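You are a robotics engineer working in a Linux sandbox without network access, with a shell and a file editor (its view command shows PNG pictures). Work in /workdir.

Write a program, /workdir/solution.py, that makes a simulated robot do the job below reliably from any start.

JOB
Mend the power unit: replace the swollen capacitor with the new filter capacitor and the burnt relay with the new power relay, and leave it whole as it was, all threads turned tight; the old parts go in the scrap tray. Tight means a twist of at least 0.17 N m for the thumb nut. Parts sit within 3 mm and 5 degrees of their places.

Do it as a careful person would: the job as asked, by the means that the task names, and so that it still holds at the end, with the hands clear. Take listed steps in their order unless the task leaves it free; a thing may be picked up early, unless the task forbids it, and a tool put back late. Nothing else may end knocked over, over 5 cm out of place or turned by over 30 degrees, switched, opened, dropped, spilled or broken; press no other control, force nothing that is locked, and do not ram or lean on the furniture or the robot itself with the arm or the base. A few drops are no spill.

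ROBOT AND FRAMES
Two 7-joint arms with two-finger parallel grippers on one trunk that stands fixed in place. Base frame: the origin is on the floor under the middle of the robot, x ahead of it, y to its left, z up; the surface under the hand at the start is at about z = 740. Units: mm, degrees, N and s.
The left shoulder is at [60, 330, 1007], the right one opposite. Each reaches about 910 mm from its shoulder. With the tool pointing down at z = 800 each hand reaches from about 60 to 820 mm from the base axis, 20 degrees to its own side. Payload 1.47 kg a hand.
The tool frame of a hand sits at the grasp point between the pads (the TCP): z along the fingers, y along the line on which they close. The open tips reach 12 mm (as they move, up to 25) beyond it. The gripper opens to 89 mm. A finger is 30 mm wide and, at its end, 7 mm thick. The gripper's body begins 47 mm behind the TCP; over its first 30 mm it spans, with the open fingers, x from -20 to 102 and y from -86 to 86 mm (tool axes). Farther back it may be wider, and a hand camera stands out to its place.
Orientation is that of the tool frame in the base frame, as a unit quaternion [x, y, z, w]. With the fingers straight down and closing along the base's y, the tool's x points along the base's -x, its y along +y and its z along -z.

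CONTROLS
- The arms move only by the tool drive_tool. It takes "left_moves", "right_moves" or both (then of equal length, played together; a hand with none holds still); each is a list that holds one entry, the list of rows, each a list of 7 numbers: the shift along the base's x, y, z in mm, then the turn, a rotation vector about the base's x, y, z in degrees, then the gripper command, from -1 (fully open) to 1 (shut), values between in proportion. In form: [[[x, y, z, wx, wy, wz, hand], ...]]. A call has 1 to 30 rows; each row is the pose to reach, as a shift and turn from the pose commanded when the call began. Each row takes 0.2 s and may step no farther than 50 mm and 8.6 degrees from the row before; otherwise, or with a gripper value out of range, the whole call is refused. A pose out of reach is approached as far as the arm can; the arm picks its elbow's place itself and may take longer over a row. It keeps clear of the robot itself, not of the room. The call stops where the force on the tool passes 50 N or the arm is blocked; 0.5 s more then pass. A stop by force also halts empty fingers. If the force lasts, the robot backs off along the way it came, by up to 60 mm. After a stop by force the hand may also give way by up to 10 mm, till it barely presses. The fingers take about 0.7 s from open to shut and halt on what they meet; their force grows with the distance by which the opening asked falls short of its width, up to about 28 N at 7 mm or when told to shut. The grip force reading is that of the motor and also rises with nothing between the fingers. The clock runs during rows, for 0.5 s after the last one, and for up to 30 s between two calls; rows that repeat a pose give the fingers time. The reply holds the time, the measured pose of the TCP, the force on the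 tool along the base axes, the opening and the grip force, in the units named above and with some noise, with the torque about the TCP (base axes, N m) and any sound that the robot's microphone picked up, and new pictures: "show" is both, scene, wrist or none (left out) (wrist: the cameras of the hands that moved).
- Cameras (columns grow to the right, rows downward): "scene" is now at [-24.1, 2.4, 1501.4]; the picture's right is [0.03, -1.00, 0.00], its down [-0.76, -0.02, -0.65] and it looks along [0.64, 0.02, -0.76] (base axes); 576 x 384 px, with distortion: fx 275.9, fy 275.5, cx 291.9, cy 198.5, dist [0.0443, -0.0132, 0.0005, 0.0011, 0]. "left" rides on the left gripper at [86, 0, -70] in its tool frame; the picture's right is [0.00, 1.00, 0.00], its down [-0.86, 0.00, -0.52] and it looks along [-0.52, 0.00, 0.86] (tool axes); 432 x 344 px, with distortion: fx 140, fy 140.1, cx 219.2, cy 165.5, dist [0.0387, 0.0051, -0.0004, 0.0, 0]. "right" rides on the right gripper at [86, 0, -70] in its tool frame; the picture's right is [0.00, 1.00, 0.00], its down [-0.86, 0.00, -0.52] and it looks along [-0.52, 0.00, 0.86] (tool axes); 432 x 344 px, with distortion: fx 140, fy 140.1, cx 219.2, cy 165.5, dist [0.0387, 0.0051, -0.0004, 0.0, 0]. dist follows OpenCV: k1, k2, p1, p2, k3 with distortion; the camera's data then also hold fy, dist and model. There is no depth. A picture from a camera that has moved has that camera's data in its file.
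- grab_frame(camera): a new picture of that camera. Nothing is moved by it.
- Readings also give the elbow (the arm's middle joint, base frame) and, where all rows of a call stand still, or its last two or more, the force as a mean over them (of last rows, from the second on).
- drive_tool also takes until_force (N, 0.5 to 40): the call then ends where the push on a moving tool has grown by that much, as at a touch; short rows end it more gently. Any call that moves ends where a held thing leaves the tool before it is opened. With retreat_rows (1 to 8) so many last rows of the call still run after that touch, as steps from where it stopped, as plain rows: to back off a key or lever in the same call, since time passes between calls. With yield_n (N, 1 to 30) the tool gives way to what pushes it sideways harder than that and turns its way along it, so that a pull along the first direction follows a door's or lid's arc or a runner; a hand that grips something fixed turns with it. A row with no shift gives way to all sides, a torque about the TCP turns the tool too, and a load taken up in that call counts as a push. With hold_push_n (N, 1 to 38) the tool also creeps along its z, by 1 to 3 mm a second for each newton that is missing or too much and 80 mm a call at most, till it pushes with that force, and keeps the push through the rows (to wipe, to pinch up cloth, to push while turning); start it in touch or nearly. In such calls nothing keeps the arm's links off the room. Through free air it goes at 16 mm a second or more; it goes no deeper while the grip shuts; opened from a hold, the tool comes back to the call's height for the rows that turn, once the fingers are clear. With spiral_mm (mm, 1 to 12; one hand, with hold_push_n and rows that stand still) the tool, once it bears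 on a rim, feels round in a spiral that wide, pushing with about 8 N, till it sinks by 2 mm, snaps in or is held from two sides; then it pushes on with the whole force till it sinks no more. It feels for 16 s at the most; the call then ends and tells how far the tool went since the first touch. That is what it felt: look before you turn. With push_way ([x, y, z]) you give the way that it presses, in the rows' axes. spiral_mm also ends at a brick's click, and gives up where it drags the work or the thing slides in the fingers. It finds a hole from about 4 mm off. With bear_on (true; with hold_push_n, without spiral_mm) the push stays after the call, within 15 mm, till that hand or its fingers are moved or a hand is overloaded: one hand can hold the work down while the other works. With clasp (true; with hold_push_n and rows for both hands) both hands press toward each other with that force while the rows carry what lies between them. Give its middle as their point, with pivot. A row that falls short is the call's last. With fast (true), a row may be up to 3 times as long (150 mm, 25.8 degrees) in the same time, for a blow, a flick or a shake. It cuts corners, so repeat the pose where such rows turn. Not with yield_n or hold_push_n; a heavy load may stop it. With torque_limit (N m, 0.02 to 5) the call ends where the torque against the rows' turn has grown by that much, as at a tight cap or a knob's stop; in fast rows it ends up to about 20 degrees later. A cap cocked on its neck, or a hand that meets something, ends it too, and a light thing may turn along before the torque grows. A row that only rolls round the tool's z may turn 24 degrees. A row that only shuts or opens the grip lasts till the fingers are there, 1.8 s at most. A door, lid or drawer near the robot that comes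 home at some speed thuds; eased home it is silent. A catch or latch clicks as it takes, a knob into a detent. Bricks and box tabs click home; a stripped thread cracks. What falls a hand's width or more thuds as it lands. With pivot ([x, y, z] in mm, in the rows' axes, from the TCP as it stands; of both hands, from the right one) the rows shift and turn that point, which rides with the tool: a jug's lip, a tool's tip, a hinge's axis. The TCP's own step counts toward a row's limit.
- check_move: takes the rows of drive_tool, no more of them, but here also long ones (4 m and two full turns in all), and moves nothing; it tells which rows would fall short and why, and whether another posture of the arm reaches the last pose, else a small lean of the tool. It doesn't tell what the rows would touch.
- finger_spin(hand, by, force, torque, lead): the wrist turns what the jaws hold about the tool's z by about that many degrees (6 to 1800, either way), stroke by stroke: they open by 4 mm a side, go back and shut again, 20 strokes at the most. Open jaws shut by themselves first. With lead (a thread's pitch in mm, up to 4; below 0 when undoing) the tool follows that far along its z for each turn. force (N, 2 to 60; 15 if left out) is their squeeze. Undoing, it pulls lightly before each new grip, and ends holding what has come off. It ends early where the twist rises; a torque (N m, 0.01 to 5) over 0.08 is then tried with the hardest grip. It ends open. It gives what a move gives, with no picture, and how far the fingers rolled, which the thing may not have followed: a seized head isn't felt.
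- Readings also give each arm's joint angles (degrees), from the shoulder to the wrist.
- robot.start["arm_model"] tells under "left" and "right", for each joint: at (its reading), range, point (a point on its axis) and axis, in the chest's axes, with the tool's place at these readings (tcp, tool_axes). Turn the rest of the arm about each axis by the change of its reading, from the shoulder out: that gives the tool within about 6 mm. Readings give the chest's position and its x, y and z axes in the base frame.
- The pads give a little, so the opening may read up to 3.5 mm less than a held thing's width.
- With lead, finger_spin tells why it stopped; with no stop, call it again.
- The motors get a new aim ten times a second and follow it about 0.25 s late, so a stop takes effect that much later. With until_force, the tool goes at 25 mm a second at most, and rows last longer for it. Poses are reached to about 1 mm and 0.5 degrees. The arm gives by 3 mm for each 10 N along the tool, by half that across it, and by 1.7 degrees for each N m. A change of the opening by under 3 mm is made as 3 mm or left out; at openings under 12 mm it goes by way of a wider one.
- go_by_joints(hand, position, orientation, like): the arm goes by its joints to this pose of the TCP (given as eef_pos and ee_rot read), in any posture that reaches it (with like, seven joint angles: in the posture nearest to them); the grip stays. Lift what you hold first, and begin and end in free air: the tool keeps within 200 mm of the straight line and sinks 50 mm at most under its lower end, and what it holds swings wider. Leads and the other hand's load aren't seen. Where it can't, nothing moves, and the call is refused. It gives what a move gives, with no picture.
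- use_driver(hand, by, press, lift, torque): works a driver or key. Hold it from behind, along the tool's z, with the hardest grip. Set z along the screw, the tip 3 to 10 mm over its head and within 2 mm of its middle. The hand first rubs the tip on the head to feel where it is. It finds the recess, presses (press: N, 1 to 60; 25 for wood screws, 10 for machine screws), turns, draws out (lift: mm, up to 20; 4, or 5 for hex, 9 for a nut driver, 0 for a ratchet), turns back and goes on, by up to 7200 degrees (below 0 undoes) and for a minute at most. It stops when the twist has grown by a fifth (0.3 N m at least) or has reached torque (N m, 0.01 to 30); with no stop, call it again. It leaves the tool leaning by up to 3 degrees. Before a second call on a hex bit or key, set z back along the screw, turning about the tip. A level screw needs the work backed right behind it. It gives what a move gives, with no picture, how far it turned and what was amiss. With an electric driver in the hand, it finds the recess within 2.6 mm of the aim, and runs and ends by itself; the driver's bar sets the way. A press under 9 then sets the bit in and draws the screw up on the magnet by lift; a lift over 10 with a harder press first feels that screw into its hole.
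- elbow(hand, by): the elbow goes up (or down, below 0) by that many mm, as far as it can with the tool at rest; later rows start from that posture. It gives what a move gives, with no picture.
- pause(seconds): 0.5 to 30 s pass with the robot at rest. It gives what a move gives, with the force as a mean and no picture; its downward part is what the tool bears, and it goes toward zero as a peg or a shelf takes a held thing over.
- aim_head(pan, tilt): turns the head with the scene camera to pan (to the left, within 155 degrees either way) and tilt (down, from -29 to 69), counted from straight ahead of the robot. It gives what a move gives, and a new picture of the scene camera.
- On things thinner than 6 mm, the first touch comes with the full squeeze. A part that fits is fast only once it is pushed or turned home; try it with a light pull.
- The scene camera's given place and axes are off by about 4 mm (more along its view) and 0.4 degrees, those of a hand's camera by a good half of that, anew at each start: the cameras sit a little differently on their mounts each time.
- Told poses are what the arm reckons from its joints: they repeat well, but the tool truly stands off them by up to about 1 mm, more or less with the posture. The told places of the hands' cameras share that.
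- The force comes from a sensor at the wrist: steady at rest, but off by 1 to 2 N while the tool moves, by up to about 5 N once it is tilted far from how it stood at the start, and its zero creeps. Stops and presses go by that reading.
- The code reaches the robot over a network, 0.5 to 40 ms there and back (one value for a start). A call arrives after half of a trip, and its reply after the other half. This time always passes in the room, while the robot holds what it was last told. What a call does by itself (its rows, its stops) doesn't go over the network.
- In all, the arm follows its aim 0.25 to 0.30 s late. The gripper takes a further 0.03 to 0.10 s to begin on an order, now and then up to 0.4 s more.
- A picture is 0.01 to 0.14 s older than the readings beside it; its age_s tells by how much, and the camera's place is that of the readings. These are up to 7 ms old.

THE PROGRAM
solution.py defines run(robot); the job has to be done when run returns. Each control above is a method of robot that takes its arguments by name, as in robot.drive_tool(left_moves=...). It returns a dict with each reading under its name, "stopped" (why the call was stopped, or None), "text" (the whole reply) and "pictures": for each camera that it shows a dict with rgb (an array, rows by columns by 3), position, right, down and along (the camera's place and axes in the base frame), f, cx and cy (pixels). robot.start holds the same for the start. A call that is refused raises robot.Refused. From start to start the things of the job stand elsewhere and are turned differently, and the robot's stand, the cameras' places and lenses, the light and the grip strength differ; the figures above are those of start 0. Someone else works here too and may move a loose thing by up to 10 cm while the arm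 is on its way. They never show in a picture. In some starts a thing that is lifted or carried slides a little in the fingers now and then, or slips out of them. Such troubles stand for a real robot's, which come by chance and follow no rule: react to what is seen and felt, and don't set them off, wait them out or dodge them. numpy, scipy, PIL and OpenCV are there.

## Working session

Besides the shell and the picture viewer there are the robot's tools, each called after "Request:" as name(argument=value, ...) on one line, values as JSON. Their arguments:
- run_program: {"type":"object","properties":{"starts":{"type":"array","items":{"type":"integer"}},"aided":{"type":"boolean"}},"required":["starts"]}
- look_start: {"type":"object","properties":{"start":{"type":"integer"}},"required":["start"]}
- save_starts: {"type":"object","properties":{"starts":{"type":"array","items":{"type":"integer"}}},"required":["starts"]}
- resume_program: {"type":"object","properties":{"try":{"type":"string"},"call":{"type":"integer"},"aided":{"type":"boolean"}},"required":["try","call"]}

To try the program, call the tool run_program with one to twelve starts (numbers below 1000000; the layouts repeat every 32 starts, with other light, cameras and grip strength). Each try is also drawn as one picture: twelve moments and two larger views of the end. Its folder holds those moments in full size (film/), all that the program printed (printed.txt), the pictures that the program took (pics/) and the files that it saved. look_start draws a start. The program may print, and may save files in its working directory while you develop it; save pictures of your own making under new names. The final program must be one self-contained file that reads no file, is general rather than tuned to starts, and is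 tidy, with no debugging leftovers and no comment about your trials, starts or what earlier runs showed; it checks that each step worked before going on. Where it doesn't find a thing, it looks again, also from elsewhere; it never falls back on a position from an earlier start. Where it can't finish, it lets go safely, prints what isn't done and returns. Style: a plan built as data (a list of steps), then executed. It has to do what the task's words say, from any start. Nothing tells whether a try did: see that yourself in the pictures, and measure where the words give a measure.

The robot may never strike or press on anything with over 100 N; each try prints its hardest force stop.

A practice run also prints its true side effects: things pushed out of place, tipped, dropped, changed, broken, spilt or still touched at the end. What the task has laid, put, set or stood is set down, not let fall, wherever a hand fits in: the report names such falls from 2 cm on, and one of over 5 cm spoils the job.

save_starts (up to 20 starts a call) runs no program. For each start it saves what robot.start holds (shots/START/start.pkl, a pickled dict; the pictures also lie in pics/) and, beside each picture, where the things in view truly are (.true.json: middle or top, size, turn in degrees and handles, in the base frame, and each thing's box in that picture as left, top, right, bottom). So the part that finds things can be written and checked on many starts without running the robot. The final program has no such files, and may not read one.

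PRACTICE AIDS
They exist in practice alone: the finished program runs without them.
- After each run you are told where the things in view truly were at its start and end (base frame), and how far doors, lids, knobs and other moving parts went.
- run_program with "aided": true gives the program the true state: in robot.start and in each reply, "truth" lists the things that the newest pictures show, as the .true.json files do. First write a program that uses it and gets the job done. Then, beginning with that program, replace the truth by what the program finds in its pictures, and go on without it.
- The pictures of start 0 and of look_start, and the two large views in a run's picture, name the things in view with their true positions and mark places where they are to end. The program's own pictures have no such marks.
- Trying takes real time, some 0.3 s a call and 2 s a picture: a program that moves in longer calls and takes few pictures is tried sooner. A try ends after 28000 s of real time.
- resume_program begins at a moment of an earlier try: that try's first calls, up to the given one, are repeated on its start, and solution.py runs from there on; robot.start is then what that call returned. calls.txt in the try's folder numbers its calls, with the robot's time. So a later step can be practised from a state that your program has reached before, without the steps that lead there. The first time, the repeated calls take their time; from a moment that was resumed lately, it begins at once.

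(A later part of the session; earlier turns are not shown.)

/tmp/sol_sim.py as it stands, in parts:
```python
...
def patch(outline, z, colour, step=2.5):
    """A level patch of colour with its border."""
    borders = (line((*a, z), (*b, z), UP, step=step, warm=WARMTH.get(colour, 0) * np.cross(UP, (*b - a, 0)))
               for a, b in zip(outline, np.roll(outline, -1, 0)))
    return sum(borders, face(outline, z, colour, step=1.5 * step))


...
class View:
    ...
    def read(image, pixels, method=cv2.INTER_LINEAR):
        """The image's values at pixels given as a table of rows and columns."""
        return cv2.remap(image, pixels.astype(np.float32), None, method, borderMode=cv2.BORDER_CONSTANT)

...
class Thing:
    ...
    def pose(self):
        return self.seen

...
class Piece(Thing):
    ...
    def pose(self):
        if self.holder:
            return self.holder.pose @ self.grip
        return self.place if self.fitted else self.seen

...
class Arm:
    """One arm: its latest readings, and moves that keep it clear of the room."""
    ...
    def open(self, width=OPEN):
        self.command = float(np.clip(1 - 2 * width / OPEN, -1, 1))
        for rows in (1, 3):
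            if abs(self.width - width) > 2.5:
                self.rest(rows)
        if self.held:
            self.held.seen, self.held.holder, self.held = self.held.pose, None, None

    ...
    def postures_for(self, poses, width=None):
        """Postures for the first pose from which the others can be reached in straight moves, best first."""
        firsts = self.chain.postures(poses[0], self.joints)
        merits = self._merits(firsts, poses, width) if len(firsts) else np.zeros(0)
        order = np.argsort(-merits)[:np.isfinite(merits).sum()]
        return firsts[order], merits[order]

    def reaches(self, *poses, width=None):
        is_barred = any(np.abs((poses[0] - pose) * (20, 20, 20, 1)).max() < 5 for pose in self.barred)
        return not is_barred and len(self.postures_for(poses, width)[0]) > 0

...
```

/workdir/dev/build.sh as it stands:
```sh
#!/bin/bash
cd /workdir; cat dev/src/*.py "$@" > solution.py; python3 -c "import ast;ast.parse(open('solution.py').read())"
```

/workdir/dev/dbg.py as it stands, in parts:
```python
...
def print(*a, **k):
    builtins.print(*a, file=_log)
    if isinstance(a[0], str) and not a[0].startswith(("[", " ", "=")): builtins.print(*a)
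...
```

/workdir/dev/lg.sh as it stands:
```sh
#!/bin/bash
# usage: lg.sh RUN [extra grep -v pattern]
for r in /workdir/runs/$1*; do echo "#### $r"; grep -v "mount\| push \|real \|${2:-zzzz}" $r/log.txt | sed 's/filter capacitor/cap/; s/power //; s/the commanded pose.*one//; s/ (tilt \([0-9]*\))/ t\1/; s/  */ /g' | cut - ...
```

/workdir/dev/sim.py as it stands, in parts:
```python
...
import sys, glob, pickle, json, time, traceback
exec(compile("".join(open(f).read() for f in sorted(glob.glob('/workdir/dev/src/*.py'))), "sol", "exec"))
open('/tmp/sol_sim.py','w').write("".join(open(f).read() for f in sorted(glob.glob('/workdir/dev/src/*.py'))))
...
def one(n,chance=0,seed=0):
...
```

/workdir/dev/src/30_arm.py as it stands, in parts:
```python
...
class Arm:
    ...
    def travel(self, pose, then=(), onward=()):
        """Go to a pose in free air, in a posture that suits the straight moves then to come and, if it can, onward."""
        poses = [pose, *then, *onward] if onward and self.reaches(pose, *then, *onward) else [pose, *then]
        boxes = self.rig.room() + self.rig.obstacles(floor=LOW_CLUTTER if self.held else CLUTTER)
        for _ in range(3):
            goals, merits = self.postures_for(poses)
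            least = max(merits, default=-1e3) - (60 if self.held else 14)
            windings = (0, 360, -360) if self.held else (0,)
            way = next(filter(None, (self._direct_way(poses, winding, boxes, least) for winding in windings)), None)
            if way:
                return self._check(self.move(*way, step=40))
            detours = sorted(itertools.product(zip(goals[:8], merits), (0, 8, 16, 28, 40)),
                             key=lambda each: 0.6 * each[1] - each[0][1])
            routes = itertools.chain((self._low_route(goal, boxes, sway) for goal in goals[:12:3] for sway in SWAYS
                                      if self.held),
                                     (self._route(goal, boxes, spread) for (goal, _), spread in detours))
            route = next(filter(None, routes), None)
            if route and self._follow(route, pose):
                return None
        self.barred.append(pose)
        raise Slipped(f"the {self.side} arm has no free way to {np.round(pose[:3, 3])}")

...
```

```bash
cd /workdir; cat > /tmp/patch.py <<'EOF'
_tv=Arm.travel
def _tv2(a,pose,then=(),onward=()):
    if a.side=="right" and "plug in the filter" in a.rig.robot.where:
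        ok=bool(onward) and a.reaches(pose,*then,*onward); poses=[pose,*then,*onward] if ok else [pose,*then]
        G,M=a.postures_for(poses); print("travel",sys._getframe(1).f_code.co_name,pose[:3,3],"onward",len(onward),ok,"held",bool(a.held),"from",a.joints)
        if sys._getframe(1).f_code.co_name!="park":
            for g,m in list(zip(G,M))[:8]: print("      ",g,round(m))
    _tv(a,pose,then,onward)
    if a.side=="right" and "plug in the filter" in a.rig.robot.where: print("   ->",a.joints)
Arm.travel=_tv2
EOF
for v in src src_v11; do sed "s#/workdir/dev/src/#/workdir/dev/$v/#g" dev/sim.py | python3 -c "
import sys; s=sys.stdin.read(); i=s.index('def one(n'); open('/tmp/sim_p.py','w').write(s[:i]+open('/tmp/patch.py').read()+s[i:])"; python3 /tmp/sim_p.py "[10]" | cut -c1-200; done
```

```text
--- start 10 seed 0
travel park [ 440. -268. 1060.] onward 0 False held False from [15. 61.  1. 36. -1. 83. 15.]
   -> [  71.  -31.  -48.  119.  -23.   83. -150.]
travel hand_over [544. 103. 849.] onward 1 False held False from [  71.  -31.  -48.  119.  -23.   83. -150.]
       [ -30.   77.   73.  112.   18.   11. -148.] 81
       [ -29.   76.   72.  111.   22.   12. -151.] 81
       [ -29.   76.   72.  111.   22.   12. -152.] 80
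       [ -30.   78.   73.  112.   15.   11. -147.] 77
       [ -28.   74.   72.  111.   29.   13. -156.] 76
       [ -26.   70.   69.  110.   40.   15. -164.] 69
       [ 153.  -71. -110.  110.   36.   14. -161.] 64
   -> [ 153.  -71. -110.  110.   36.   14. -161.]
travel approach [693.  32. 856.] onward 2 True held True from [ 159.  -75. -112.  104.   35.   14. -161.]
       [ 30.  44.   4.  79. -26.  38.  50.] 108
       [ 29.  44.   5.  79. -27.  38.  50.] 108
       [ 28.  44.   6.  78. -28.  39.  51.] 107
       [ 27.  45.   8.  78. -29.  39.  52.] 107
       [ 24.  45.  12.  78. -33.  40.  53.] 105
       [ 23.  45.  13.  78. -35.  41.  54.] 104
       [ 20.  46.  18.  78. -39.  42.  56.] 103
       [ 17.  47.  22.  77. -43.  43.  58.] 101
   -> [ 30.  44.   4.  79. -26.  38.  50.]
The power unit is mended.
   calls 347 looks 33 t 525 cpu 24 carried 4078 mean h 173 max h 666 least inland 85 risk 2.76
   laid filter ca:move [-140.  170.]; offer [120.  90.  75.]; HIGHROUTE plug in the filter cap right; offer [100.  30.  75.]
   HITS {('find the unit, the tra', 'left', 'room', 'travel'): 0}
--- start 10 seed 0
travel park [ 440. -268. 1060.] onward 0 False held False from [15. 61.  1. 36. -1. 83. 15.]
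   -> [  71.  -31.  -48.  119.  -23.   83. -150.]
travel hand_over [544. 103. 849.] onward 1 False held False from [  71.  -31.  -48.  119.  -23.   83. -150.]
       [ -30.   77.   73.  112.   18.   11. -148.] 81
       [ -29.   76.   72.  111.   22.   12. -151.] 81
       [ -29.   76.   72.  111.   22.   12. -152.] 80
       [ -30.   78.   73.  112.   15.   11. -147.] 77
       [ -28.   74.   72.  111.   29.   13. -156.] 76
       [ -26.   70.   69.  110.   40.   15. -164.] 69
       [ 153.  -71. -110.  110.   36.   14. -161.] 64
   -> [ -30.   77.   73.  112.   18.   11. -148.]
travel approach [693.  32. 856.] onward 2 True held True from [ -24.   80.   71.  105.   17.   11. -149.]
       [ 28.  45.   6.  78. -28.  39.  51.] 112
       [ 26.  45.   9.  78. -31.  39.  52.] 111
       [ 24.  45.  13.  78. -34.  40.  54.] 110
       [ 20.  46.  18.  77. -40.  42.  56.] 108
       [ 16.  47.  23.  77. -44.  44.  58.] 107
       [ 14.  48.  27.  77. -47.  45.  60.] 105
       [ 11.  49.  32.  76. -52.  47.  62.] 104
       [  9.  51.  36.  76. -56.  49.  63.] 103
   -> [ 28.  45.   6.  78. -28.  39.  51.]
The power unit is mended.
   calls 359 looks 32 t 546 cpu 20 carried 2970 mean h 67 max h 139 least inland 85 risk 0.49
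   laid filter ca:move [-140.  170.]; offer [120.  90.  75.]; offer [100.  30.  75.]
   HITS {('find the unit, the tra', 'left', 'room', 'travel'): 0}
```

```bash
cd /workdir; sed -i 's/key=lambda each: 0.6 \* each\[1\] - each\[0\]\[1\])/key=lambda each: 0.2 * each[1] - each[0][1])/' dev/src/30_arm.py; grep -n "each\[0\]\[1\]" dev/src/30_arm.py; W=400 dev/simall.sh "range(0,16)" "range(16,32)" > /tmp/sim.out 2>&1; grep -o "start [0-9]* \|max h [0-9]*\|HIGH[A-Za-z ]*\|Not done.*\|Traceback.*\|HITS.*\|no free way" /tmp/sim.out | tr '\n' ' '
```

```text
314:                             key=lambda each: 0.2 * each[1] - each[0][1])
start 0  max h 141 start 1  max h 139 start 2  max h 139 start 3  max h 137 start 4  max h 139 start 5  max h 137 start 6  max h 139 start 7  max h 139 start 8  max h 139 start 9  max h 139 start 10  max h 139 start 11  max h 139 HITS {0}  start 12  max h 139 start 13  max h 139 start 14  max h 139 start 15  max h 139 start 16  max h 139 start 17  max h 139 start 18  max h 139 start 19  max h 143 start 20  max h 136 start 21  max h 139 start 22  max h 139 HITS {0}  start 23  max h 139 start 24  max h 139 start 25  max h 139 start 26  max h 136 start 27  max h 137 start 28  max h 139 start 29  max h 139 start 30  max h 139 start 31  max h 137 
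```

```bash
cd /workdir; dev/build.sh dev/dbg.py
```

```text
(no output)
```

Request:
run_program(starts=[408,410,412,414,415,394,403,385,387,389,393,399])

```text
start 408: the program ran to its end; ended at 862 s after 368 calls; force stops 0; side effects: none; picture: runs/059_start408/film.png
truly, at the start (base frame, mm): vented guard middle [665.0, 32.0, 795.0], turned -90.0 degrees; filter capacitor middle [696.0, 203.0, 755.0], turned 112.0 degrees; power relay middle [502.0, 147.0, 753.0], turned -106.0 degrees; thumb nut middle [665.0, 32.0, 829.0], turned -90.0 degrees; psu scrap top [649.0, -137.0, 744.0], turned -13.0 degrees; spares holder middle [644.0, 312.0, 747.0], turned -118.0 degrees; power unit middle [665.0, 80.0, 785.0], turned -90.0 degrees; scrap tray middle [649.0, -137.0, 751.0], turned -13.0 degrees
truly, at the end (base frame, mm): vented guard middle [662.0, 30.0, 795.0], turned -91.0 degrees; filter capacitor middle [693.0, 30.0, 791.0], turned -91.0 degrees; power relay middle [631.0, 31.0, 788.0], turned -91.0 degrees; thumb nut middle [662.0, 31.0, 829.0], turned -129.0 degrees; swollen capacitor middle [624.0, -131.0, 759.0], turned -102.0 degrees; burnt relay middle [680.0, -126.0, 763.0], turned -103.0 degrees; psu scrap top [649.0, -137.0, 744.0], turned -13.0 degrees; microfibre cloth middle [623.0, -512.0, 853.0], its own corners [[530.0, -415.0, 853.0], [524.0, -600.0, 853.0], [710.0, -607.0, 853.0], [716.0, -422.0, 853.0]], 100% lying open; spares holder middle [644.0, 312.0, 747.0], turned -118.0 degrees; scrap tray middle [649.0, -137.0, 751.0], turned -13.0 degrees; power unit middle [663.0, 79.0, 785.0], turned -91.0 degrees
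The power unit is mended.

start 410: the program ran to its end; ended at 895 s after 435 calls; force stops 0; side effects: none; picture: runs/059_start410/film.png
truly, at the start (base frame, mm): vented guard middle [615.0, 82.0, 795.0], turned -90.0 degrees; filter capacitor middle [650.0, 255.0, 755.0], turned 119.0 degrees; power relay middle [796.0, 308.0, 753.0], turned 149.0 degrees; thumb nut middle [615.0, 82.0, 829.0], turned -90.0 degrees; burnt relay middle [584.0, 82.0, 788.0], turned -90.0 degrees; psu scrap top [643.0, -82.0, 744.0], turned 12.0 degrees; spares holder middle [559.0, 345.0, 747.0], turned -82.0 degrees; power unit middle [615.0, 130.0, 785.0], turned -90.0 degrees; scrap tray middle [643.0, -82.0, 751.0], turned 12.0 degrees
truly, at the end (base frame, mm): vented guard middle [613.0, 80.0, 795.0], turned -91.0 degrees; power relay middle [582.0, 81.0, 788.0], turned -91.0 degrees; thumb nut middle [612.0, 81.0, 829.0], turned 58.0 degrees; swollen capacitor middle [658.0, -74.0, 759.0], turned -68.0 degrees; burnt relay middle [610.0, -107.0, 763.0], turned -78.0 degrees; psu scrap top [643.0, -82.0, 744.0], turned 12.0 degrees; spares holder middle [559.0, 345.0, 747.0], turned -82.0 degrees; microfibre cloth middle [573.0, -462.0, 853.0], its own corners [[480.0, -364.0, 853.0], [474.0, -550.0, 853.0], [660.0, -557.0, 853.0], [666.0, -371.0, 853.0]], 100% lying open; power unit middle [613.0, 129.0, 785.0], turned -91.0 degrees; scrap tray middle [643.0, -82.0, 751.0], turned 12.0 degrees
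put the guard back: the guard won't go down over its pegs
The power unit is mended.

start 412: the program ran to its end; ended at 1104 s after 478 calls; force stops 0; side effects: none; picture: runs/059_start412/film.png
truly, at the start (base frame, mm): vented guard middle [615.0, 32.0, 795.0], turned -90.0 degrees; filter capacitor middle [511.0, 167.0, 755.0], turned 163.0 degrees; power relay middle [504.0, 234.0, 753.0], turned 5.0 degrees; thumb nut middle [615.0, 32.0, 829.0], turned -90.0 degrees; burnt relay middle [584.0, 32.0, 788.0], turned -90.0 degrees; psu scrap top [589.0, -103.0, 744.0], turned -17.0 degrees; scrap tray middle [589.0, -103.0, 751.0], turned -17.0 degrees; power unit middle [615.0, 80.0, 785.0], turned -90.0 degrees; microfibre cloth middle [573.0, -512.0, 853.0], its own corners [[480.0, -415.0, 853.0], [474.0, -600.0, 853.0], [660.0, -607.0, 853.0], [666.0, -422.0, 853.0]], 100% lying open; spares holder middle [639.0, 296.0, 747.0], turned -96.0 degrees
truly, at the end (base frame, mm): vented guard middle [613.0, 31.0, 795.0], turned -91.0 degrees; power relay middle [582.0, 32.0, 788.0], turned -91.0 degrees; thumb nut middle [613.0, 31.0, 829.0], turned -138.0 degrees; swollen capacitor middle [622.0, -100.0, 759.0], turned -100.0 degrees; burnt relay middle [570.0, -55.0, 757.0], turned -74.0 degrees; psu scrap top [599.0, -79.0, 744.0], turned -9.0 degrees; microfibre cloth middle [573.0, -512.0, 853.0], its own corners [[480.0, -415.0, 853.0], [474.0, -600.0, 853.0], [660.0, -607.0, 853.0], [666.0, -422.0, 853.0]], 100% lying open; spares holder middle [639.0, 296.0, 747.0], turned -96.0 degrees; power unit middle [614.0, 79.0, 785.0], turned -91.0 degrees; scrap tray middle [599.0, -79.0, 751.0], turned -9.0 degrees
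take the thumb nut off: the thumb nut slipped out of the left hand
put the guard back: the guard slipped out of the left hand
put the guard back: the left hand missed the guard
put the guard back: the left hand missed the guard
put the guard back: the left hand missed the guard
put the guard back: the left hand missed the guard
The power unit is mended.

start 414: the program ran to its end; ended at 820 s after 354 calls; force stops 0; side effects: none; picture: runs/059_start414/film.png
truly, at the start (base frame, mm): vented guard middle [665.0, 32.0, 795.0], turned -90.0 degrees; filter capacitor middle [549.0, 178.0, 755.0], turned 14.0 degrees; power relay middle [783.0, 205.0, 753.0], turned 54.0 degrees; thumb nut middle [665.0, 32.0, 829.0], turned -90.0 degrees; burnt relay middle [634.0, 32.0, 788.0], turned -90.0 degrees; psu scrap top [657.0, -138.0, 744.0], turned -21.0 degrees; spares holder middle [596.0, 262.0, 747.0], turned -96.0 degrees; power unit middle [665.0, 80.0, 785.0], turned -90.0 degrees; scrap tray middle [657.0, -138.0, 751.0], turned -21.0 degrees
truly, at the end (base frame, mm): vented guard middle [662.0, 30.0, 795.0], turned -91.0 degrees; power relay middle [631.0, 31.0, 788.0], turned -91.0 degrees; thumb nut middle [662.0, 31.0, 829.0], turned -96.0 degrees; swollen capacitor middle [682.0, -150.0, 759.0], turned -110.0 degrees; burnt relay middle [637.0, -141.0, 761.0], turned -109.0 degrees; psu scrap top [657.0, -138.0, 744.0], turned -21.0 degrees; spares holder middle [596.0, 262.0, 747.0], turned -96.0 degrees; microfibre cloth middle [623.0, -512.0, 853.0], its own corners [[530.0, -415.0, 853.0], [524.0, -600.0, 853.0], [710.0, -607.0, 853.0], [716.0, -422.0, 853.0]], 100% lying open; scrap tray middle [657.0, -138.0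, 751.0], turned -21.0 degrees; power unit middle [663.0, 79.0, 785.0], turned -91.0 degrees
The power unit is mended.

start 415: the program ran to its end; ended at 812 s after 359 calls; force stops 0; side effects: none; picture: runs/059_start415/film.png
truly, at the start (base frame, mm): vented guard middle [665.0, 32.0, 795.0], turned -90.0 degrees; filter capacitor middle [667.0, 274.0, 755.0], turned 147.0 degrees; power relay middle [561.0, 356.0, 753.0], turned 136.0 degrees; thumb nut middle [665.0, 32.0, 829.0], turned -90.0 degrees; burnt relay middle [634.0, 32.0, 788.0], turned -90.0 degrees; psu scrap top [609.0, -127.0, 744.0], turned -2.0 degrees; spares holder middle [578.0, 243.0, 747.0], turned -91.0 degrees; scrap tray middle [609.0, -127.0, 751.0], turned -2.0 degrees; power unit middle [665.0, 80.0, 785.0], turned -90.0 degrees; microfibre cloth middle [623.0, -512.0, 853.0], its own corners [[530.0, -415.0, 853.0], [524.0, -600.0, 853.0], [710.0, -607.0, 853.0], [716.0, -422.0, 853.0]], 100% lying open
truly, at the end (base frame, mm): vented guard middle [662.0, 30.0, 795.0], turned -91.0 degrees; filter capacitor middle [693.0, 30.0, 791.0], turned -91.0 degrees; power relay middle [632.0, 31.0, 789.0], turned -91.0 degrees; thumb nut middle [662.0, 31.0, 829.0], turned -123.0 degrees; swollen capacitor middle [637.0, -160.0, 759.0], turned 88.0 degrees; burnt relay middle [575.0, -128.0, 763.0], turned -92.0 degrees; psu scrap top [610.0, -127.0, 744.0], turned -2.0 degrees; spares holder middle [578.0, 243.0, 747.0], turned -91.0 degrees; microfibre cloth middle [623.0, -512.0, 853.0], its own corners [[530.0, -415.0, 853.0], [524.0, -600.0, 853.0], [710.0, -607.0, 853.0], [716.0, -422.0, 853.0]], 100% lying open; scrap tray middle [610.0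, -127.0, 751.0], turned -2.0 degrees; power unit middle [663.0, 79.0, 785.0], turned -91.0 degrees
The power unit is mended.

start 394: the program ran to its end; ended at 988 s after 466 calls; force stops 0; side effects: none; picture: runs/059_start394/film.png
truly, at the start (base frame, mm): vented guard middle [665.0, 32.0, 795.0], turned -90.0 degrees; filter capacitor middle [655.0, 205.0, 755.0], turned -13.0 degrees; power relay middle [535.0, 147.0, 753.0], turned 126.0 degrees; thumb nut middle [665.0, 32.0, 829.0], turned -90.0 degrees; swollen capacitor middle [696.0, 32.0, 791.0], turned -90.0 degrees; burnt relay middle [634.0, 32.0, 788.0], turned -90.0 degrees; psu scrap top [743.0, -148.0, 744.0], turned -13.0 degrees; spares holder middle [671.0, 315.0, 747.0], turned -107.0 degrees; power unit middle [665.0, 80.0, 785.0], turned -90.0 degrees; leaflet middle [912.0, 173.0, 873.0], turned -102.0 degrees; scrap tray middle [743.0, -148.0, 751.0], turned -13.0 degrees
truly, at the end (base frame, mm): vented guard middle [663.0, 31.0, 795.0], turned -91.0 degrees; power relay middle [631.0, 31.0, 788.0], turned -91.0 degrees; thumb nut middle [662.0, 31.0, 829.0], turned -118.0 degrees; swollen capacitor middle [716.0, -140.0, 759.0], turned -103.0 degrees; burnt relay middle [770.0, -154.0, 763.0], turned -103.0 degrees; psu scrap top [745.0, -147.0, 744.0], turned -13.0 degrees; microfibre cloth middle [623.0, -512.0, 853.0], its own corners [[530.0, -414.0, 853.0], [524.0, -600.0, 853.0], [710.0, -607.0, 853.0], [716.0, -421.0, 853.0]], 100% lying open; spares holder middle [671.0, 315.0, 747.0], turned -107.0 degrees; power unit middle [663.0, 79.0, 785.0], turned -91.0 degrees
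truly, parts that move: socket clamp turns from 0 (shut) to 105 (open) degrees: -0 at the start, -0 to -0 on the way, -0 at the end
put the burnt relay in the scrap tray: the burnt relay isn't in the scrap tray
put the burnt relay in the scrap tray: the burnt relay isn't where it was
The power unit is mended.

start 403: the program ran to its end; ended at 450 s after 188 calls; force stops 0; side effects: none; picture: runs/059_start403/film.png
truly, at the start (base frame, mm): vented guard middle [615.0, 82.0, 795.0], turned -90.0 degrees; filter capacitor middle [483.0, 162.0, 755.0], turned 15.0 degrees; power relay middle [479.0, 73.0, 753.0], turned -54.0 degrees; thumb nut middle [615.0, 82.0, 829.0], turned -90.0 degrees; psu scrap top [543.0, -73.0, 744.0], turned 30.0 degrees; scrap tray middle [543.0, -73.0, 751.0], turned 30.0 degrees; microfibre cloth middle [573.0, -462.0, 853.0], its own corners [[480.0, -365.0, 853.0], [474.0, -550.0, 853.0], [660.0, -557.0, 853.0], [666.0, -372.0, 853.0]], 100% lying open; power unit middle [615.0, 130.0, 785.0], turned -90.0 degrees
truly, at the end (base frame, mm): vented guard middle [520.0, 384.0, 768.0], turned -45.0 degrees; filter capacitor middle [815.0, 347.0, 755.0], turned 90.0 degrees; power relay middle [479.0, 73.0, 753.0], turned -54.0 degrees; thumb nut middle [461.0, 264.0, 746.0], turned 87.0 degrees; swollen capacitor middle [519.0, -85.0, 759.0], turned -60.0 degrees; burnt relay middle [583.0, 82.0, 788.0], turned -91.0 degrees; psu scrap top [544.0, -73.0, 744.0], turned 30.0 degrees; scrap tray middle [544.0, -73.0, 751.0], turned 30.0 degrees; spares holder middle [673.0, 331.0, 747.0], turned -101.0 degrees
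plug in the filter capacitor: the filter capacitor slipped out of the left hand
plug in the filter capacitor: the left hand was stopped: stopped in row 1 (left hand): the arm was blocked (forearm on something outside); the commanded pose is now the measured one
plug in the filter capacitor: the left hand was stopped: stopped (left hand): the arm was blocked (forearm on something outside); the commanded pose is now the measured one
plug in the filter capacitor: the left hand was stopped: stopped in row 2 (left hand): the arm was blocked; the commanded pose is now the measured one
plug in the filter capacitor: the left hand was stopped: stopped in row 1 (left hand): the arm was blocked; the commanded pose is now the measured one
plug in the filter capacitor: the left hand was stopped: stopped in row 1 (left hand): the arm was blocked; the commanded pose is now the measured one
plug in the filter capacitor: the left hand was stopped: stopped in row 1 (left hand): the arm was blocked; the commanded pose is now the measured one
plug in the filter capacitor: the left hand was stopped: stopped in row 2 (left hand): the arm was blocked; the commanded pose is now the measured one
plug in the filter capacitor: the left hand was stopped: stopped in row 2 (left hand): the arm was blocked (forearm on something outside); the commanded pose is now the measured one
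plug in the filter capacitor: the left hand was stopped: stopped in row 2 (left hand): the arm was blocked (forearm on something outside); the commanded pose is now the measured one
Can't plug in the filter capacitor: 10 attempts went wrong.
Not done: plug in the filter capacitor; pull the burnt relay; put the burnt relay in the scrap tray; plug in the power relay; put the guard back; screw the thumb nut tight; take the hands clear

start 385: the program ran to its end; ended at 825 s after 347 calls; force stops 0; side effects: none; picture: runs/059_start385/film.png
truly, at the start (base frame, mm): vented guard middle [665.0, 82.0, 795.0], turned -90.0 degrees; filter capacitor middle [530.0, 141.0, 755.0], turned -57.0 degrees; power relay middle [673.0, 276.0, 753.0], turned 155.0 degrees; thumb nut middle [665.0, 82.0, 829.0], turned -90.0 degrees; psu scrap top [690.0, -87.0, 744.0], turned -6.0 degrees; power unit middle [665.0, 130.0, 785.0], turned -90.0 degrees; spares holder middle [631.0, 371.0, 747.0], turned -82.0 degrees; scrap tray middle [690.0, -87.0, 751.0], turned -6.0 degrees
truly, at the end (base frame, mm): vented guard middle [664.0, 80.0, 795.0], turned -91.0 degrees; power relay middle [633.0, 81.0, 789.0], turned -91.0 degrees; thumb nut middle [664.0, 81.0, 829.0], turned -113.0 degrees; swollen capacitor middle [716.0, -88.0, 759.0], turned -95.0 degrees; burnt relay middle [656.0, -84.0, 763.0], turned -95.0 degrees; psu scrap top [691.0, -87.0, 744.0], turned -6.0 degrees; microfibre cloth middle [623.0, -462.0, 853.0], its own corners [[530.0, -365.0, 853.0], [524.0, -550.0, 853.0], [710.0, -557.0, 853.0], [716.0, -372.0, 853.0]], 100% lying open; spares holder middle [631.0, 371.0, 747.0], turned -82.0 degrees; power unit middle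 [664.0, 129.0, 785.0], turned -91.0 degrees; scrap tray middle [691.0, -87.0, 751.0], turned -6.0 degrees
The power unit is mended.

start 387: the program ran to its end; ended at 862 s after 352 calls; force stops 0; side effects: none; picture: runs/059_start387/film.png
truly, at the start (base frame, mm): vented guard middle [665.0, 32.0, 795.0], turned -90.0 degrees; filter capacitor middle [662.0, 349.0, 755.0], turned -135.0 degrees; power relay middle [782.0, 218.0, 753.0], turned -53.0 degrees; thumb nut middle [665.0, 32.0, 829.0], turned -90.0 degrees; burnt relay middle [634.0, 32.0, 788.0], turned -90.0 degrees; psu scrap top [616.0, -162.0, 744.0], turned -27.0 degrees; spares holder middle [553.0, 280.0, 747.0], turned -83.0 degrees; scrap tray middle [616.0, -162.0, 751.0], turned -27.0 degrees; power unit middle [665.0, 80.0, 785.0], turned -90.0 degrees; microfibre cloth middle [623.0, -512.0, 853.0], its own corners [[530.0, -415.0, 853.0], [524.0, -600.0, 853.0], [710.0, -607.0, 853.0], [716.0, -422.0, 853.0]], 100% lying open
truly, at the end (base frame, mm): vented guard middle [662.0, 31.0, 795.0], turned -91.0 degrees; power relay middle [632.0, 31.0, 788.0], turned -91.0 degrees; thumb nut middle [662.0, 31.0, 829.0], turned -143.0 degrees; swollen capacitor middle [643.0, -174.0, 759.0], turned -118.0 degrees; burnt relay middle [588.0, -156.0, 763.0], turned -117.0 degrees; psu scrap top [617.0, -162.0, 744.0], turned -27.0 degrees; spares holder middle [553.0, 280.0, 747.0], turned -83.0 degrees; microfibre cloth middle [623.0, -512.0, 853.0], its own corners [[530.0, -415.0, 853.0], [524.0, -600.0, 853.0], [710.0, -607.0, 853.0], [716.0, -422.0, 853.0]], 100% lying open; scrap tray middle [617.0, -162.0, 751.0], turned -27.0 degrees; power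 unit middle [663.0, 79.0, 785.0], turned -91.0 degrees
The power unit is mended.

start 389: the program ran to its end; ended at 798 s after 433 calls; force stops 0; side effects: psu nut on the floor; picture: runs/059_start389/film.png
truly, at the start (base frame, mm): vented guard middle [665.0, 32.0, 795.0], turned -90.0 degrees; filter capacitor middle [538.0, 214.0, 755.0], turned 153.0 degrees; power relay middle [783.0, 188.0, 753.0], turned -166.0 degrees; thumb nut middle [665.0, 32.0, 829.0], turned -90.0 degrees; swollen capacitor middle [696.0, 32.0, 791.0], turned -90.0 degrees; burnt relay middle [634.0, 32.0, 788.0], turned -90.0 degrees; psu scrap top [614.0, -153.0, 744.0], turned -26.0 degrees; spares holder middle [608.0, 317.0, 747.0], turned -84.0 degrees; scrap tray middle [614.0, -153.0, 751.0], turned -26.0 degrees; power unit middle [665.0, 80.0, 785.0], turned -90.0 degrees
truly, at the end (base frame, mm): vented guard middle [662.0, 30.0, 795.0], turned -91.0 degrees; filter capacitor middle [693.0, 30.0, 791.0], turned -91.0 degrees; power relay middle [631.0, 31.0, 788.0], turned -91.0 degrees; swollen capacitor middle [629.0, -187.0, 759.0], turned -122.0 degrees; burnt relay middle [577.0, -151.0, 763.0], turned -123.0 degrees; psu scrap top [608.0, -173.0, 744.0], turned -33.0 degrees; spares holder middle [608.0, 317.0, 747.0], turned -84.0 degrees; microfibre cloth middle [623.0, -512.0, 853.0], its own corners [[530.0, -415.0, 853.0], [524.0, -600.0, 853.0], [710.0, -607.0, 853.0], [716.0, -422.0, 853.0]], 100% lying open; scrap tray middle [608.0, -173.0, 751.0], turned -33.0 degrees; power unit middle [663.0, 78.0, 785.0], turned -91.0 degrees
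take the thumb nut off: the thumb nut slipped out of the left hand
screw the thumb nut tight: neither hand can get at the thumb nut
screw the thumb nut tight: neither hand can get at the thumb nut
screw the thumb nut tight: neither hand can get at the thumb nut
screw the thumb nut tight: neither hand can get at the thumb nut
screw the thumb nut tight: neither hand can get at the thumb nut
screw the thumb nut tight: neither hand can get at the thumb nut
screw the thumb nut tight: neither hand can get at the thumb nut
screw the thumb nut tight: neither hand can get at the thumb nut
screw the thumb nut tight: neither hand can get at the thumb nut
screw the thumb nut tight: neither hand can get at the thumb nut
Can't screw the thumb nut tight: 10 attempts went wrong.
Not done: screw the thumb nut tight; take the hands clear

start 393: the program ran to its end; ended at 810 s after 340 calls; force stops 0; side effects: none; picture: runs/059_start393/film.png
truly, at the start (base frame, mm): vented guard middle [665.0, 82.0, 795.0], turned -90.0 degrees; filter capacitor middle [555.0, 461.0, 755.0], turned 102.0 degrees; power relay middle [491.0, 193.0, 753.0], turned 137.0 degrees; thumb nut middle [665.0, 82.0, 829.0], turned -90.0 degrees; burnt relay middle [634.0, 82.0, 788.0], turned -90.0 degrees; psu scrap top [650.0, -89.0, 744.0], turned -32.0 degrees; scrap tray middle [650.0, -89.0, 751.0], turned -32.0 degrees; power unit middle [665.0, 130.0, 785.0], turned -90.0 degrees; spares holder middle [652.0, 317.0, 747.0], turned -100.0 degrees
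truly, at the end (base frame, mm): vented guard middle [663.0, 80.0, 795.0], turned -91.0 degrees; power relay middle [632.0, 81.0, 789.0], turned -91.0 degrees; thumb nut middle [662.0, 81.0, 829.0], turned -128.0 degrees; swollen capacitor middle [628.0, -73.0, 759.0], turned -122.0 degrees; burnt relay middle [673.0, -104.0, 763.0], turned -122.0 degrees; psu scrap top [650.0, -89.0, 744.0], turned -32.0 degrees; microfibre cloth middle [623.0, -462.0, 853.0], its own corners [[530.0, -365.0, 853.0], [524.0, -550.0, 853.0], [710.0, -557.0, 853.0], [716.0, -372.0, 853.0]], 100% lying open; spares holder middle [652.0, 317.0, 747.0], turned -100.0 degrees; scrap tray middle [650.0, -89.0, 751.0], turned -32.0 degrees; power unit middle [663.0, 129.0, 785.0], turned -91.0 degrees
The power unit is mended.

start 399: the program ran to its end; ended at 840 s after 356 calls; force stops 0; side effects: none; picture: runs/059_start399/film.png
truly, at the start (base frame, mm): vented guard middle [665.0, 32.0, 795.0], turned -90.0 degrees; filter capacitor middle [537.0, 242.0, 755.0], turned 115.0 degrees; power relay middle [746.0, 214.0, 755.0], turned -50.0 degrees; thumb nut middle [665.0, 32.0, 829.0], turned -90.0 degrees; burnt relay middle [634.0, 32.0, 788.0], turned -90.0 degrees; psu scrap top [675.0, -131.0, 744.0], turned -32.0 degrees; power unit middle [665.0, 80.0, 785.0], turned -90.0 degrees; spares holder middle [752.0, 269.0, 747.0], turned -84.0 degrees; scrap tray middle [675.0, -131.0, 751.0], turned -32.0 degrees; microfibre cloth middle [623.0, -512.0, 853.0], its own corners [[530.0, -415.0, 853.0], [524.0, -600.0, 853.0], [710.0, -607.0, 853.0], [716.0, -422.0, 853.0]], 100% lying open
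truly, at the end (base frame, mm): vented guard middle [662.0, 32.0, 795.0], turned -91.0 degrees; power relay middle [632.0, 32.0, 788.0], turned -91.0 degrees; thumb nut middle [663.0, 31.0, 829.0], turned -102.0 degrees; swollen capacitor middle [699.0, -146.0, 759.0], turned -122.0 degrees; burnt relay middle [644.0, -134.0, 763.0], turned -122.0 degrees; psu scrap top [676.0, -131.0, 744.0], turned -32.0 degrees; microfibre cloth middle [623.0, -512.0, 853.0], its own corners [[530.0, -415.0, 853.0], [524.0, -600.0, 853.0], [710.0, -607.0, 853.0], [716.0, -422.0, 853.0]], 100% lying open; power unit middle [664.0, 79.0, 785.0], turned -91.0 degrees; scrap tray middle [676.0, -131.0, 751.0], turned -32.0 degrees; spares holder middle [752.0, 268.0, 747.0], turned -83.0 degrees
The power unit is mended.
```

```bash
cd /workdir; dev/lg.sh 059_start403 | sed -n '24,80p' | cut -c1-230; dev/lg.sh 059_start389 | sed -n '8,30p;110,140p' | cut -c1-200
```

```text
[69 280s] drive_tool {'heard': 'pop'} None z 834.3 w 30.1
== put the swollen capacitor in the scrap tray [70 281s]
 carried in 8 calls: least x over edge 165, top 73
[80 292s] v6 held swollen capacitor moved [-1.6 0.1 0.6] [-0. 0.2 -0. ] ERR
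[80 292s] v6 spot scrap tray at [542.1 -72.5 750.9] yaw -150.6 tilt 0 [1.49, 1.49, 1.49] 0.3s
 feel set_down short 14.7
[92 306s] v7 spot scrap tray at [543.6 -73. 750.8] yaw -150.8 tilt 0 [1.65, 1.63, 1.63] 0.3s
 tray 0 123 True
== plug in the cap [92 306s]
[98 319s] v8 spot cap at [481.7 162.4 755.6] yaw 14.9 tilt 90 [1.27, 1.26, 1.24] 1.2s
 traced at [482.3 162.7 756. ] yaw 15.0 tilt 93
[103 328s] v9 spot cap at [483.2 161.9 755.7] yaw 14.7 tilt 93 [1.41, 1.4, 1.4] 1.0s
 traced at [483. 162.2 755.2] yaw 14.9 tilt 93
[107 335s] shut left 29.4 grip 27.5 [ 0.2 -0.3 0.3]
[110 337s] v10 held cap moved [-0.3 0.1 0. ] [-0. -1.3 0. ] ERR
 pick left ('use', array([ 4.2, -0.6, -165.1]))
[111 342s] drive_tool {} stopped in row 12 (left hand): the held thing left the tool; z 792.2 w 0.0
plug in the cap: the filter capacitor slipped out of the left hand
[118 351s] v11 spot cap at [476.7 162.8 762. ] yaw -205.3 tilt 180 [1.6, 1.51, 1.39] 1.9s
[121 354s] v12 spot cap at [477.1 163.2 762. ] yaw 50.6 tilt 180 [1.62, 1.62, 1.61] 2.1s
 traced at [477. 163.3 762. ] yaw 50.7 tilt 179
[126 362s] v13 spot cap at [475.4 163.4 762.6] yaw -115.4 tilt 180 [1.78, 1.76, 1.76] 1.3s
 traced at [476.6 163.2 762.2] yaw -115.5 tilt 178
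[129 365s] v14 spot cap at [475.5 162.9 762.3] yaw -197.6 tilt 180 [1.76, 1.75, 1.75] 1.3s
 traced at [476.4 163. 762.2] yaw -197.6 tilt 178
[133 373s] shut left 30.1 grip 27.8 [-0.6 0.2 0.9]
[136 375s] v15 held cap moved [0.1 0.1 0.5] [-0. 1. -0.] ERR
 pick left ('tip', array([ 3.7, 37.2, 12. ]))
 carried in 2 calls: least x over edge 324, top 50
 feel set_down short 15.3
[146 395s] v16 spot cap at [823. 347.3 755.2] yaw 0.4 tilt 90 [1.86, 1.86, 1.85] 0.9s
 traced at [823.1 347.2 755.3] yaw 0.5 tilt 90
[150 403s] v17 spot cap at [815.1 348.4 754.8] yaw 179.5 tilt 90 [1.67, 1.64, 1.64] 1.2s
 traced at [815.6 347.8 753.8] yaw -180.0 tilt 87
[151 406s] drive_tool {'the left forearm leant on something, up to 21 N': ''} stopped in row 1 (left hand): the arm was blocked (forearm on something outside); the commanded pose is now th z
plug in the cap: the left hand was stopped: stopped in row 1 (left hand): the arm was blocked (forearm on something outside); 
[152 407s] drive_tool {'the left forearm leant on something, up to 14 N': ''} None z 1060.2 w 88.3
[153 409s] drive_tool {'the left forearm leant on something, up to 20 N': ''} None z 899.7 w 54.2
[155 411s] go_by_joints {'the left forearm leant on something, up to 39 N': ''} stopped (left hand): the arm was blocked (forearm on something outside); the commanded pose is now the measure
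plug in the cap: the left hand was stopped: stopped (left hand): the arm was blocked (forearm on something outside); 
[156 412s] drive_tool {'the left forearm leant on something, up to 4 N': ''} None z 1060.2 w 88.3
[157 413s] drive_tool {'the left forearm leant on something, up to 5 N': ''} None z 899.7 w 88.3
[158 414s] drive_tool {'the left forearm leant on something, up to 27 N': ''} stopped in row 2 (left hand): the arm was blocked; z 893.8 w 88.3
plug in the cap: the left hand was stopped: stopped in row 2 (left hand): the arm was blocked; 
[159 415s] drive_tool {'the left forearm leant on something, up to 9 N': ''} None z 1060.2 w 88.3
[160 416s] drive_tool {'the left forearm leant on something, up to 11 N': ''} None z 900.6 w 88.3
[161 417s] drive_tool {'the left forearm leant on something, up to 24 N': ''} stopped in row 1 (left hand): the arm was blocked; z 897.4 w 88.3
plug in the cap: the left hand was stopped: stopped in row 1 (left hand): the arm was blocked; 
[164 420s] drive_tool {'the left forearm leant on something, up to 35 N': ''} stopped in row 1 (left hand): the arm was blocked; z 896.7 w 88.3
plug in the cap: the left hand was stopped: stopped in row 1 (left hand): the arm was blocked; 
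[165 421s] drive_tool {'the left forearm leant on something, up to 5 N': ''} None z 1060.2 w 88.3
[166 422s] drive_tool {'the left forearm leant on something, up to 11 N': ''} None z 899.8 w 88.3
[167 423s] drive_tool {'the left forearm leant on something, up to 41 N': ''} stopped in row 1 (left hand): the arm was blocked; z 895.8 w 88.3
plug in the cap: the left hand was stopped: stopped in row 1 (left hand): the arm was blocked; 
[168 424s] drive_tool {'the left forearm leant on something, up to 8 N': ''} None z 1060.2 w 88.3
[169 425s] drive_tool {'the left forearm leant on something, up to 11 N': ''} None z 900.1 w 88.3
[170 426s] drive_tool {'the left forearm leant on something, up to 45 N': ''} stopped in row 2 (left hand): the arm was blocked; z 893.6 w 88.3
== take the thumb nut off [6 5s]
[14 20s] v3 spot unit at [666.1 79.3 784.7] yaw -89.9 tilt 0 [1.34, 1.34, 1.33] 0.4s
[19 26s] shut left 22.5 grip 28.0 [ 0.1 -0.1 0.1]
[20 91s] finger_spin {'fingers rolled': -1030.0, 'strokes': 6} None z 853.8 w 34.4
[21 163s] finger_spin {'fingers rolled': -910.0, 'strokes': 6} None z 856.7 w 34.4
[22 193s] finger_spin {'fingers rolled': -360.0, 'strokes': 3} it has come off its thread and is still held z 862.1 w 22.1
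[25 198s] drive_tool {} stopped in row 7 (left hand): the held thing left the tool; z 835.6 w 0.0
take the thumb nut off: the thumb nut slipped out of the left hand
[27 200s] drive_tool {'heard': 'thud, thud'} None z 835.4 w 16.0
[32 205s] v4 spot thumb nut none [-0.23, -0.24, -0.25] 0.2s
[35 209s] v5 spot thumb nut none [-0.35, -0.35, -0.36] 0.2s
[38 212s] v6 spot thumb nut none [0.45, 0.45, 0.45] 0.7s
[48 223s] v8 spot thumb nut none [-0.07, -0.09, -0.14] 0.4s
[54 234s] v9 spot thumb nut none [-0.32, -0.32, -0.33] 0.2s
[60 245s] v10 spot thumb nut none [-0.29, -0.3, -0.32] 0.2s
[67 255s] v11 spot thumb nut none [0.0, 0.0, -0.01] 0.2s
[77 273s] v12 spot thumb nut none [0.0, 0.0, 0.0] 0.2s
[85 290s] v13 spot thumb nut none [-0.19, -0.23, -0.25] 0.3s
[91 301s] v14 spot thumb nut none [0.0, 0.0, 0.0] 0.2s
[99 314s] v15 spot thumb nut none [-0.32, -0.33, -0.33] 0.2s
[102 319s] v16 spot thumb nut none [0.4, 0.4, 0.37] 0.6s
[105 322s] v17 spot thumb nut at [969.5 235.9 747. ] yaw 2.4 tilt 0 [0.81, 0.81, 0.81] 0.9s
== take the guard off [105 322s]
 [340 660s] touch [0. 0. 3.] xyh [ 0.5 -0.5 8.2] rot [-0.1 0.1 2.8] F [0.2 0.2 0.7] T [-20. 0. -60.] []
 [341 661s] sweep -6 -> -1.3 xyh [0.5 0.2 7.4] rot [-0. -0.2 -1.3] F [ 0.5 -0. 0.9] T [-10. -20. 60.] []
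 [342 663s] sweep 6 -> 1.3 xyh [0.5 0.4 7.4] rot [ 0. -0.2 1.3] F [-0.3 0.3 2. ] T [ 0. -10. -60.] []
[355 678s] drive_tool {'heard': 'snap'} None z 814.8 w 26.0
 [356 680s] let go xyh [ 0.3 0.5 -0.4] rot [ 0.3 -1.3 -0.1] F [2. 1.5 0.1] T [ 30. -70. 40.] []
== put the guard back [359 683s]
[370 701s] v43 spot guard at [526.3 30.5 767.6] yaw -179.8 tilt 0 [1.22, 1.22, 1.22] 2.2s
[376 713s] v44 spot guard at [525.6 30.6 767.8] yaw -179.8 tilt 0 [1.37, 1.37, 1.37] 2.2s
[380 722s] shut left 56.1 grip 27.7 [ 0.2 -0.1 1. ]
 pick left ('use', array([ -0.1, 0.1, -89.8]))
 carried in 3 calls: least x over edge 131, top 127
[386 741s] v45 held guard moved [0.3 0. 0.4] [ 0. -0.1 -0. ] ERR
[386 741s] v45 spot unit at [663.9 77.2 784.9] yaw -91.3 tilt 0 [1.22, 1.21, 1.21] 0.4s
[390 745s] v46 held guard moved [ 0. -0. -0.] [-0.1 -0. 0. ] ERR
 [394 751s] touch [0. 5. 0.] xyh [0.3 4.9 8.9] rot [-0.1 -0.1 0. ] F [-0.6 0.2 3.2] T [-40. -90. 10.] []
 [397 756s] touch [0. 0. 0.] xyh [ 0.1 0.2 -0.7] rot [-0. -0.5 0. ] F [-1.6 1.2 3.2] T [ 20. -170. 0.] []
 [397 756s] let go xyh [ 0.1 0.2 -0.7] rot [-0. -0.5 0. ] F [-1.6 1.2 3.2] T [ 20. -170. 0.] []
== screw the thumb nut tight [400 760s]
screw the thumb nut tight: neither hand can get at the thumb nut
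screw the thumb nut tight: neither hand can get at the thumb nut
screw the thumb nut tight: neither hand can get at the thumb nut
screw the thumb nut tight: neither hand can get at the thumb nut
screw the thumb nut tight: neither hand can get at the thumb nut
screw the thumb nut tight: neither hand can get at the thumb nut
screw the thumb nut tight: neither hand can get at the thumb nut
screw the thumb nut tight: neither hand can get at the thumb nut
screw the thumb nut tight: neither hand can get at the thumb nut
screw the thumb nut tight: neither hand can get at the thumb nut
Can't screw the thumb nut tight: 10 attempts went wrong.
Not done: screw the thumb nut tight; take the hands clear
```

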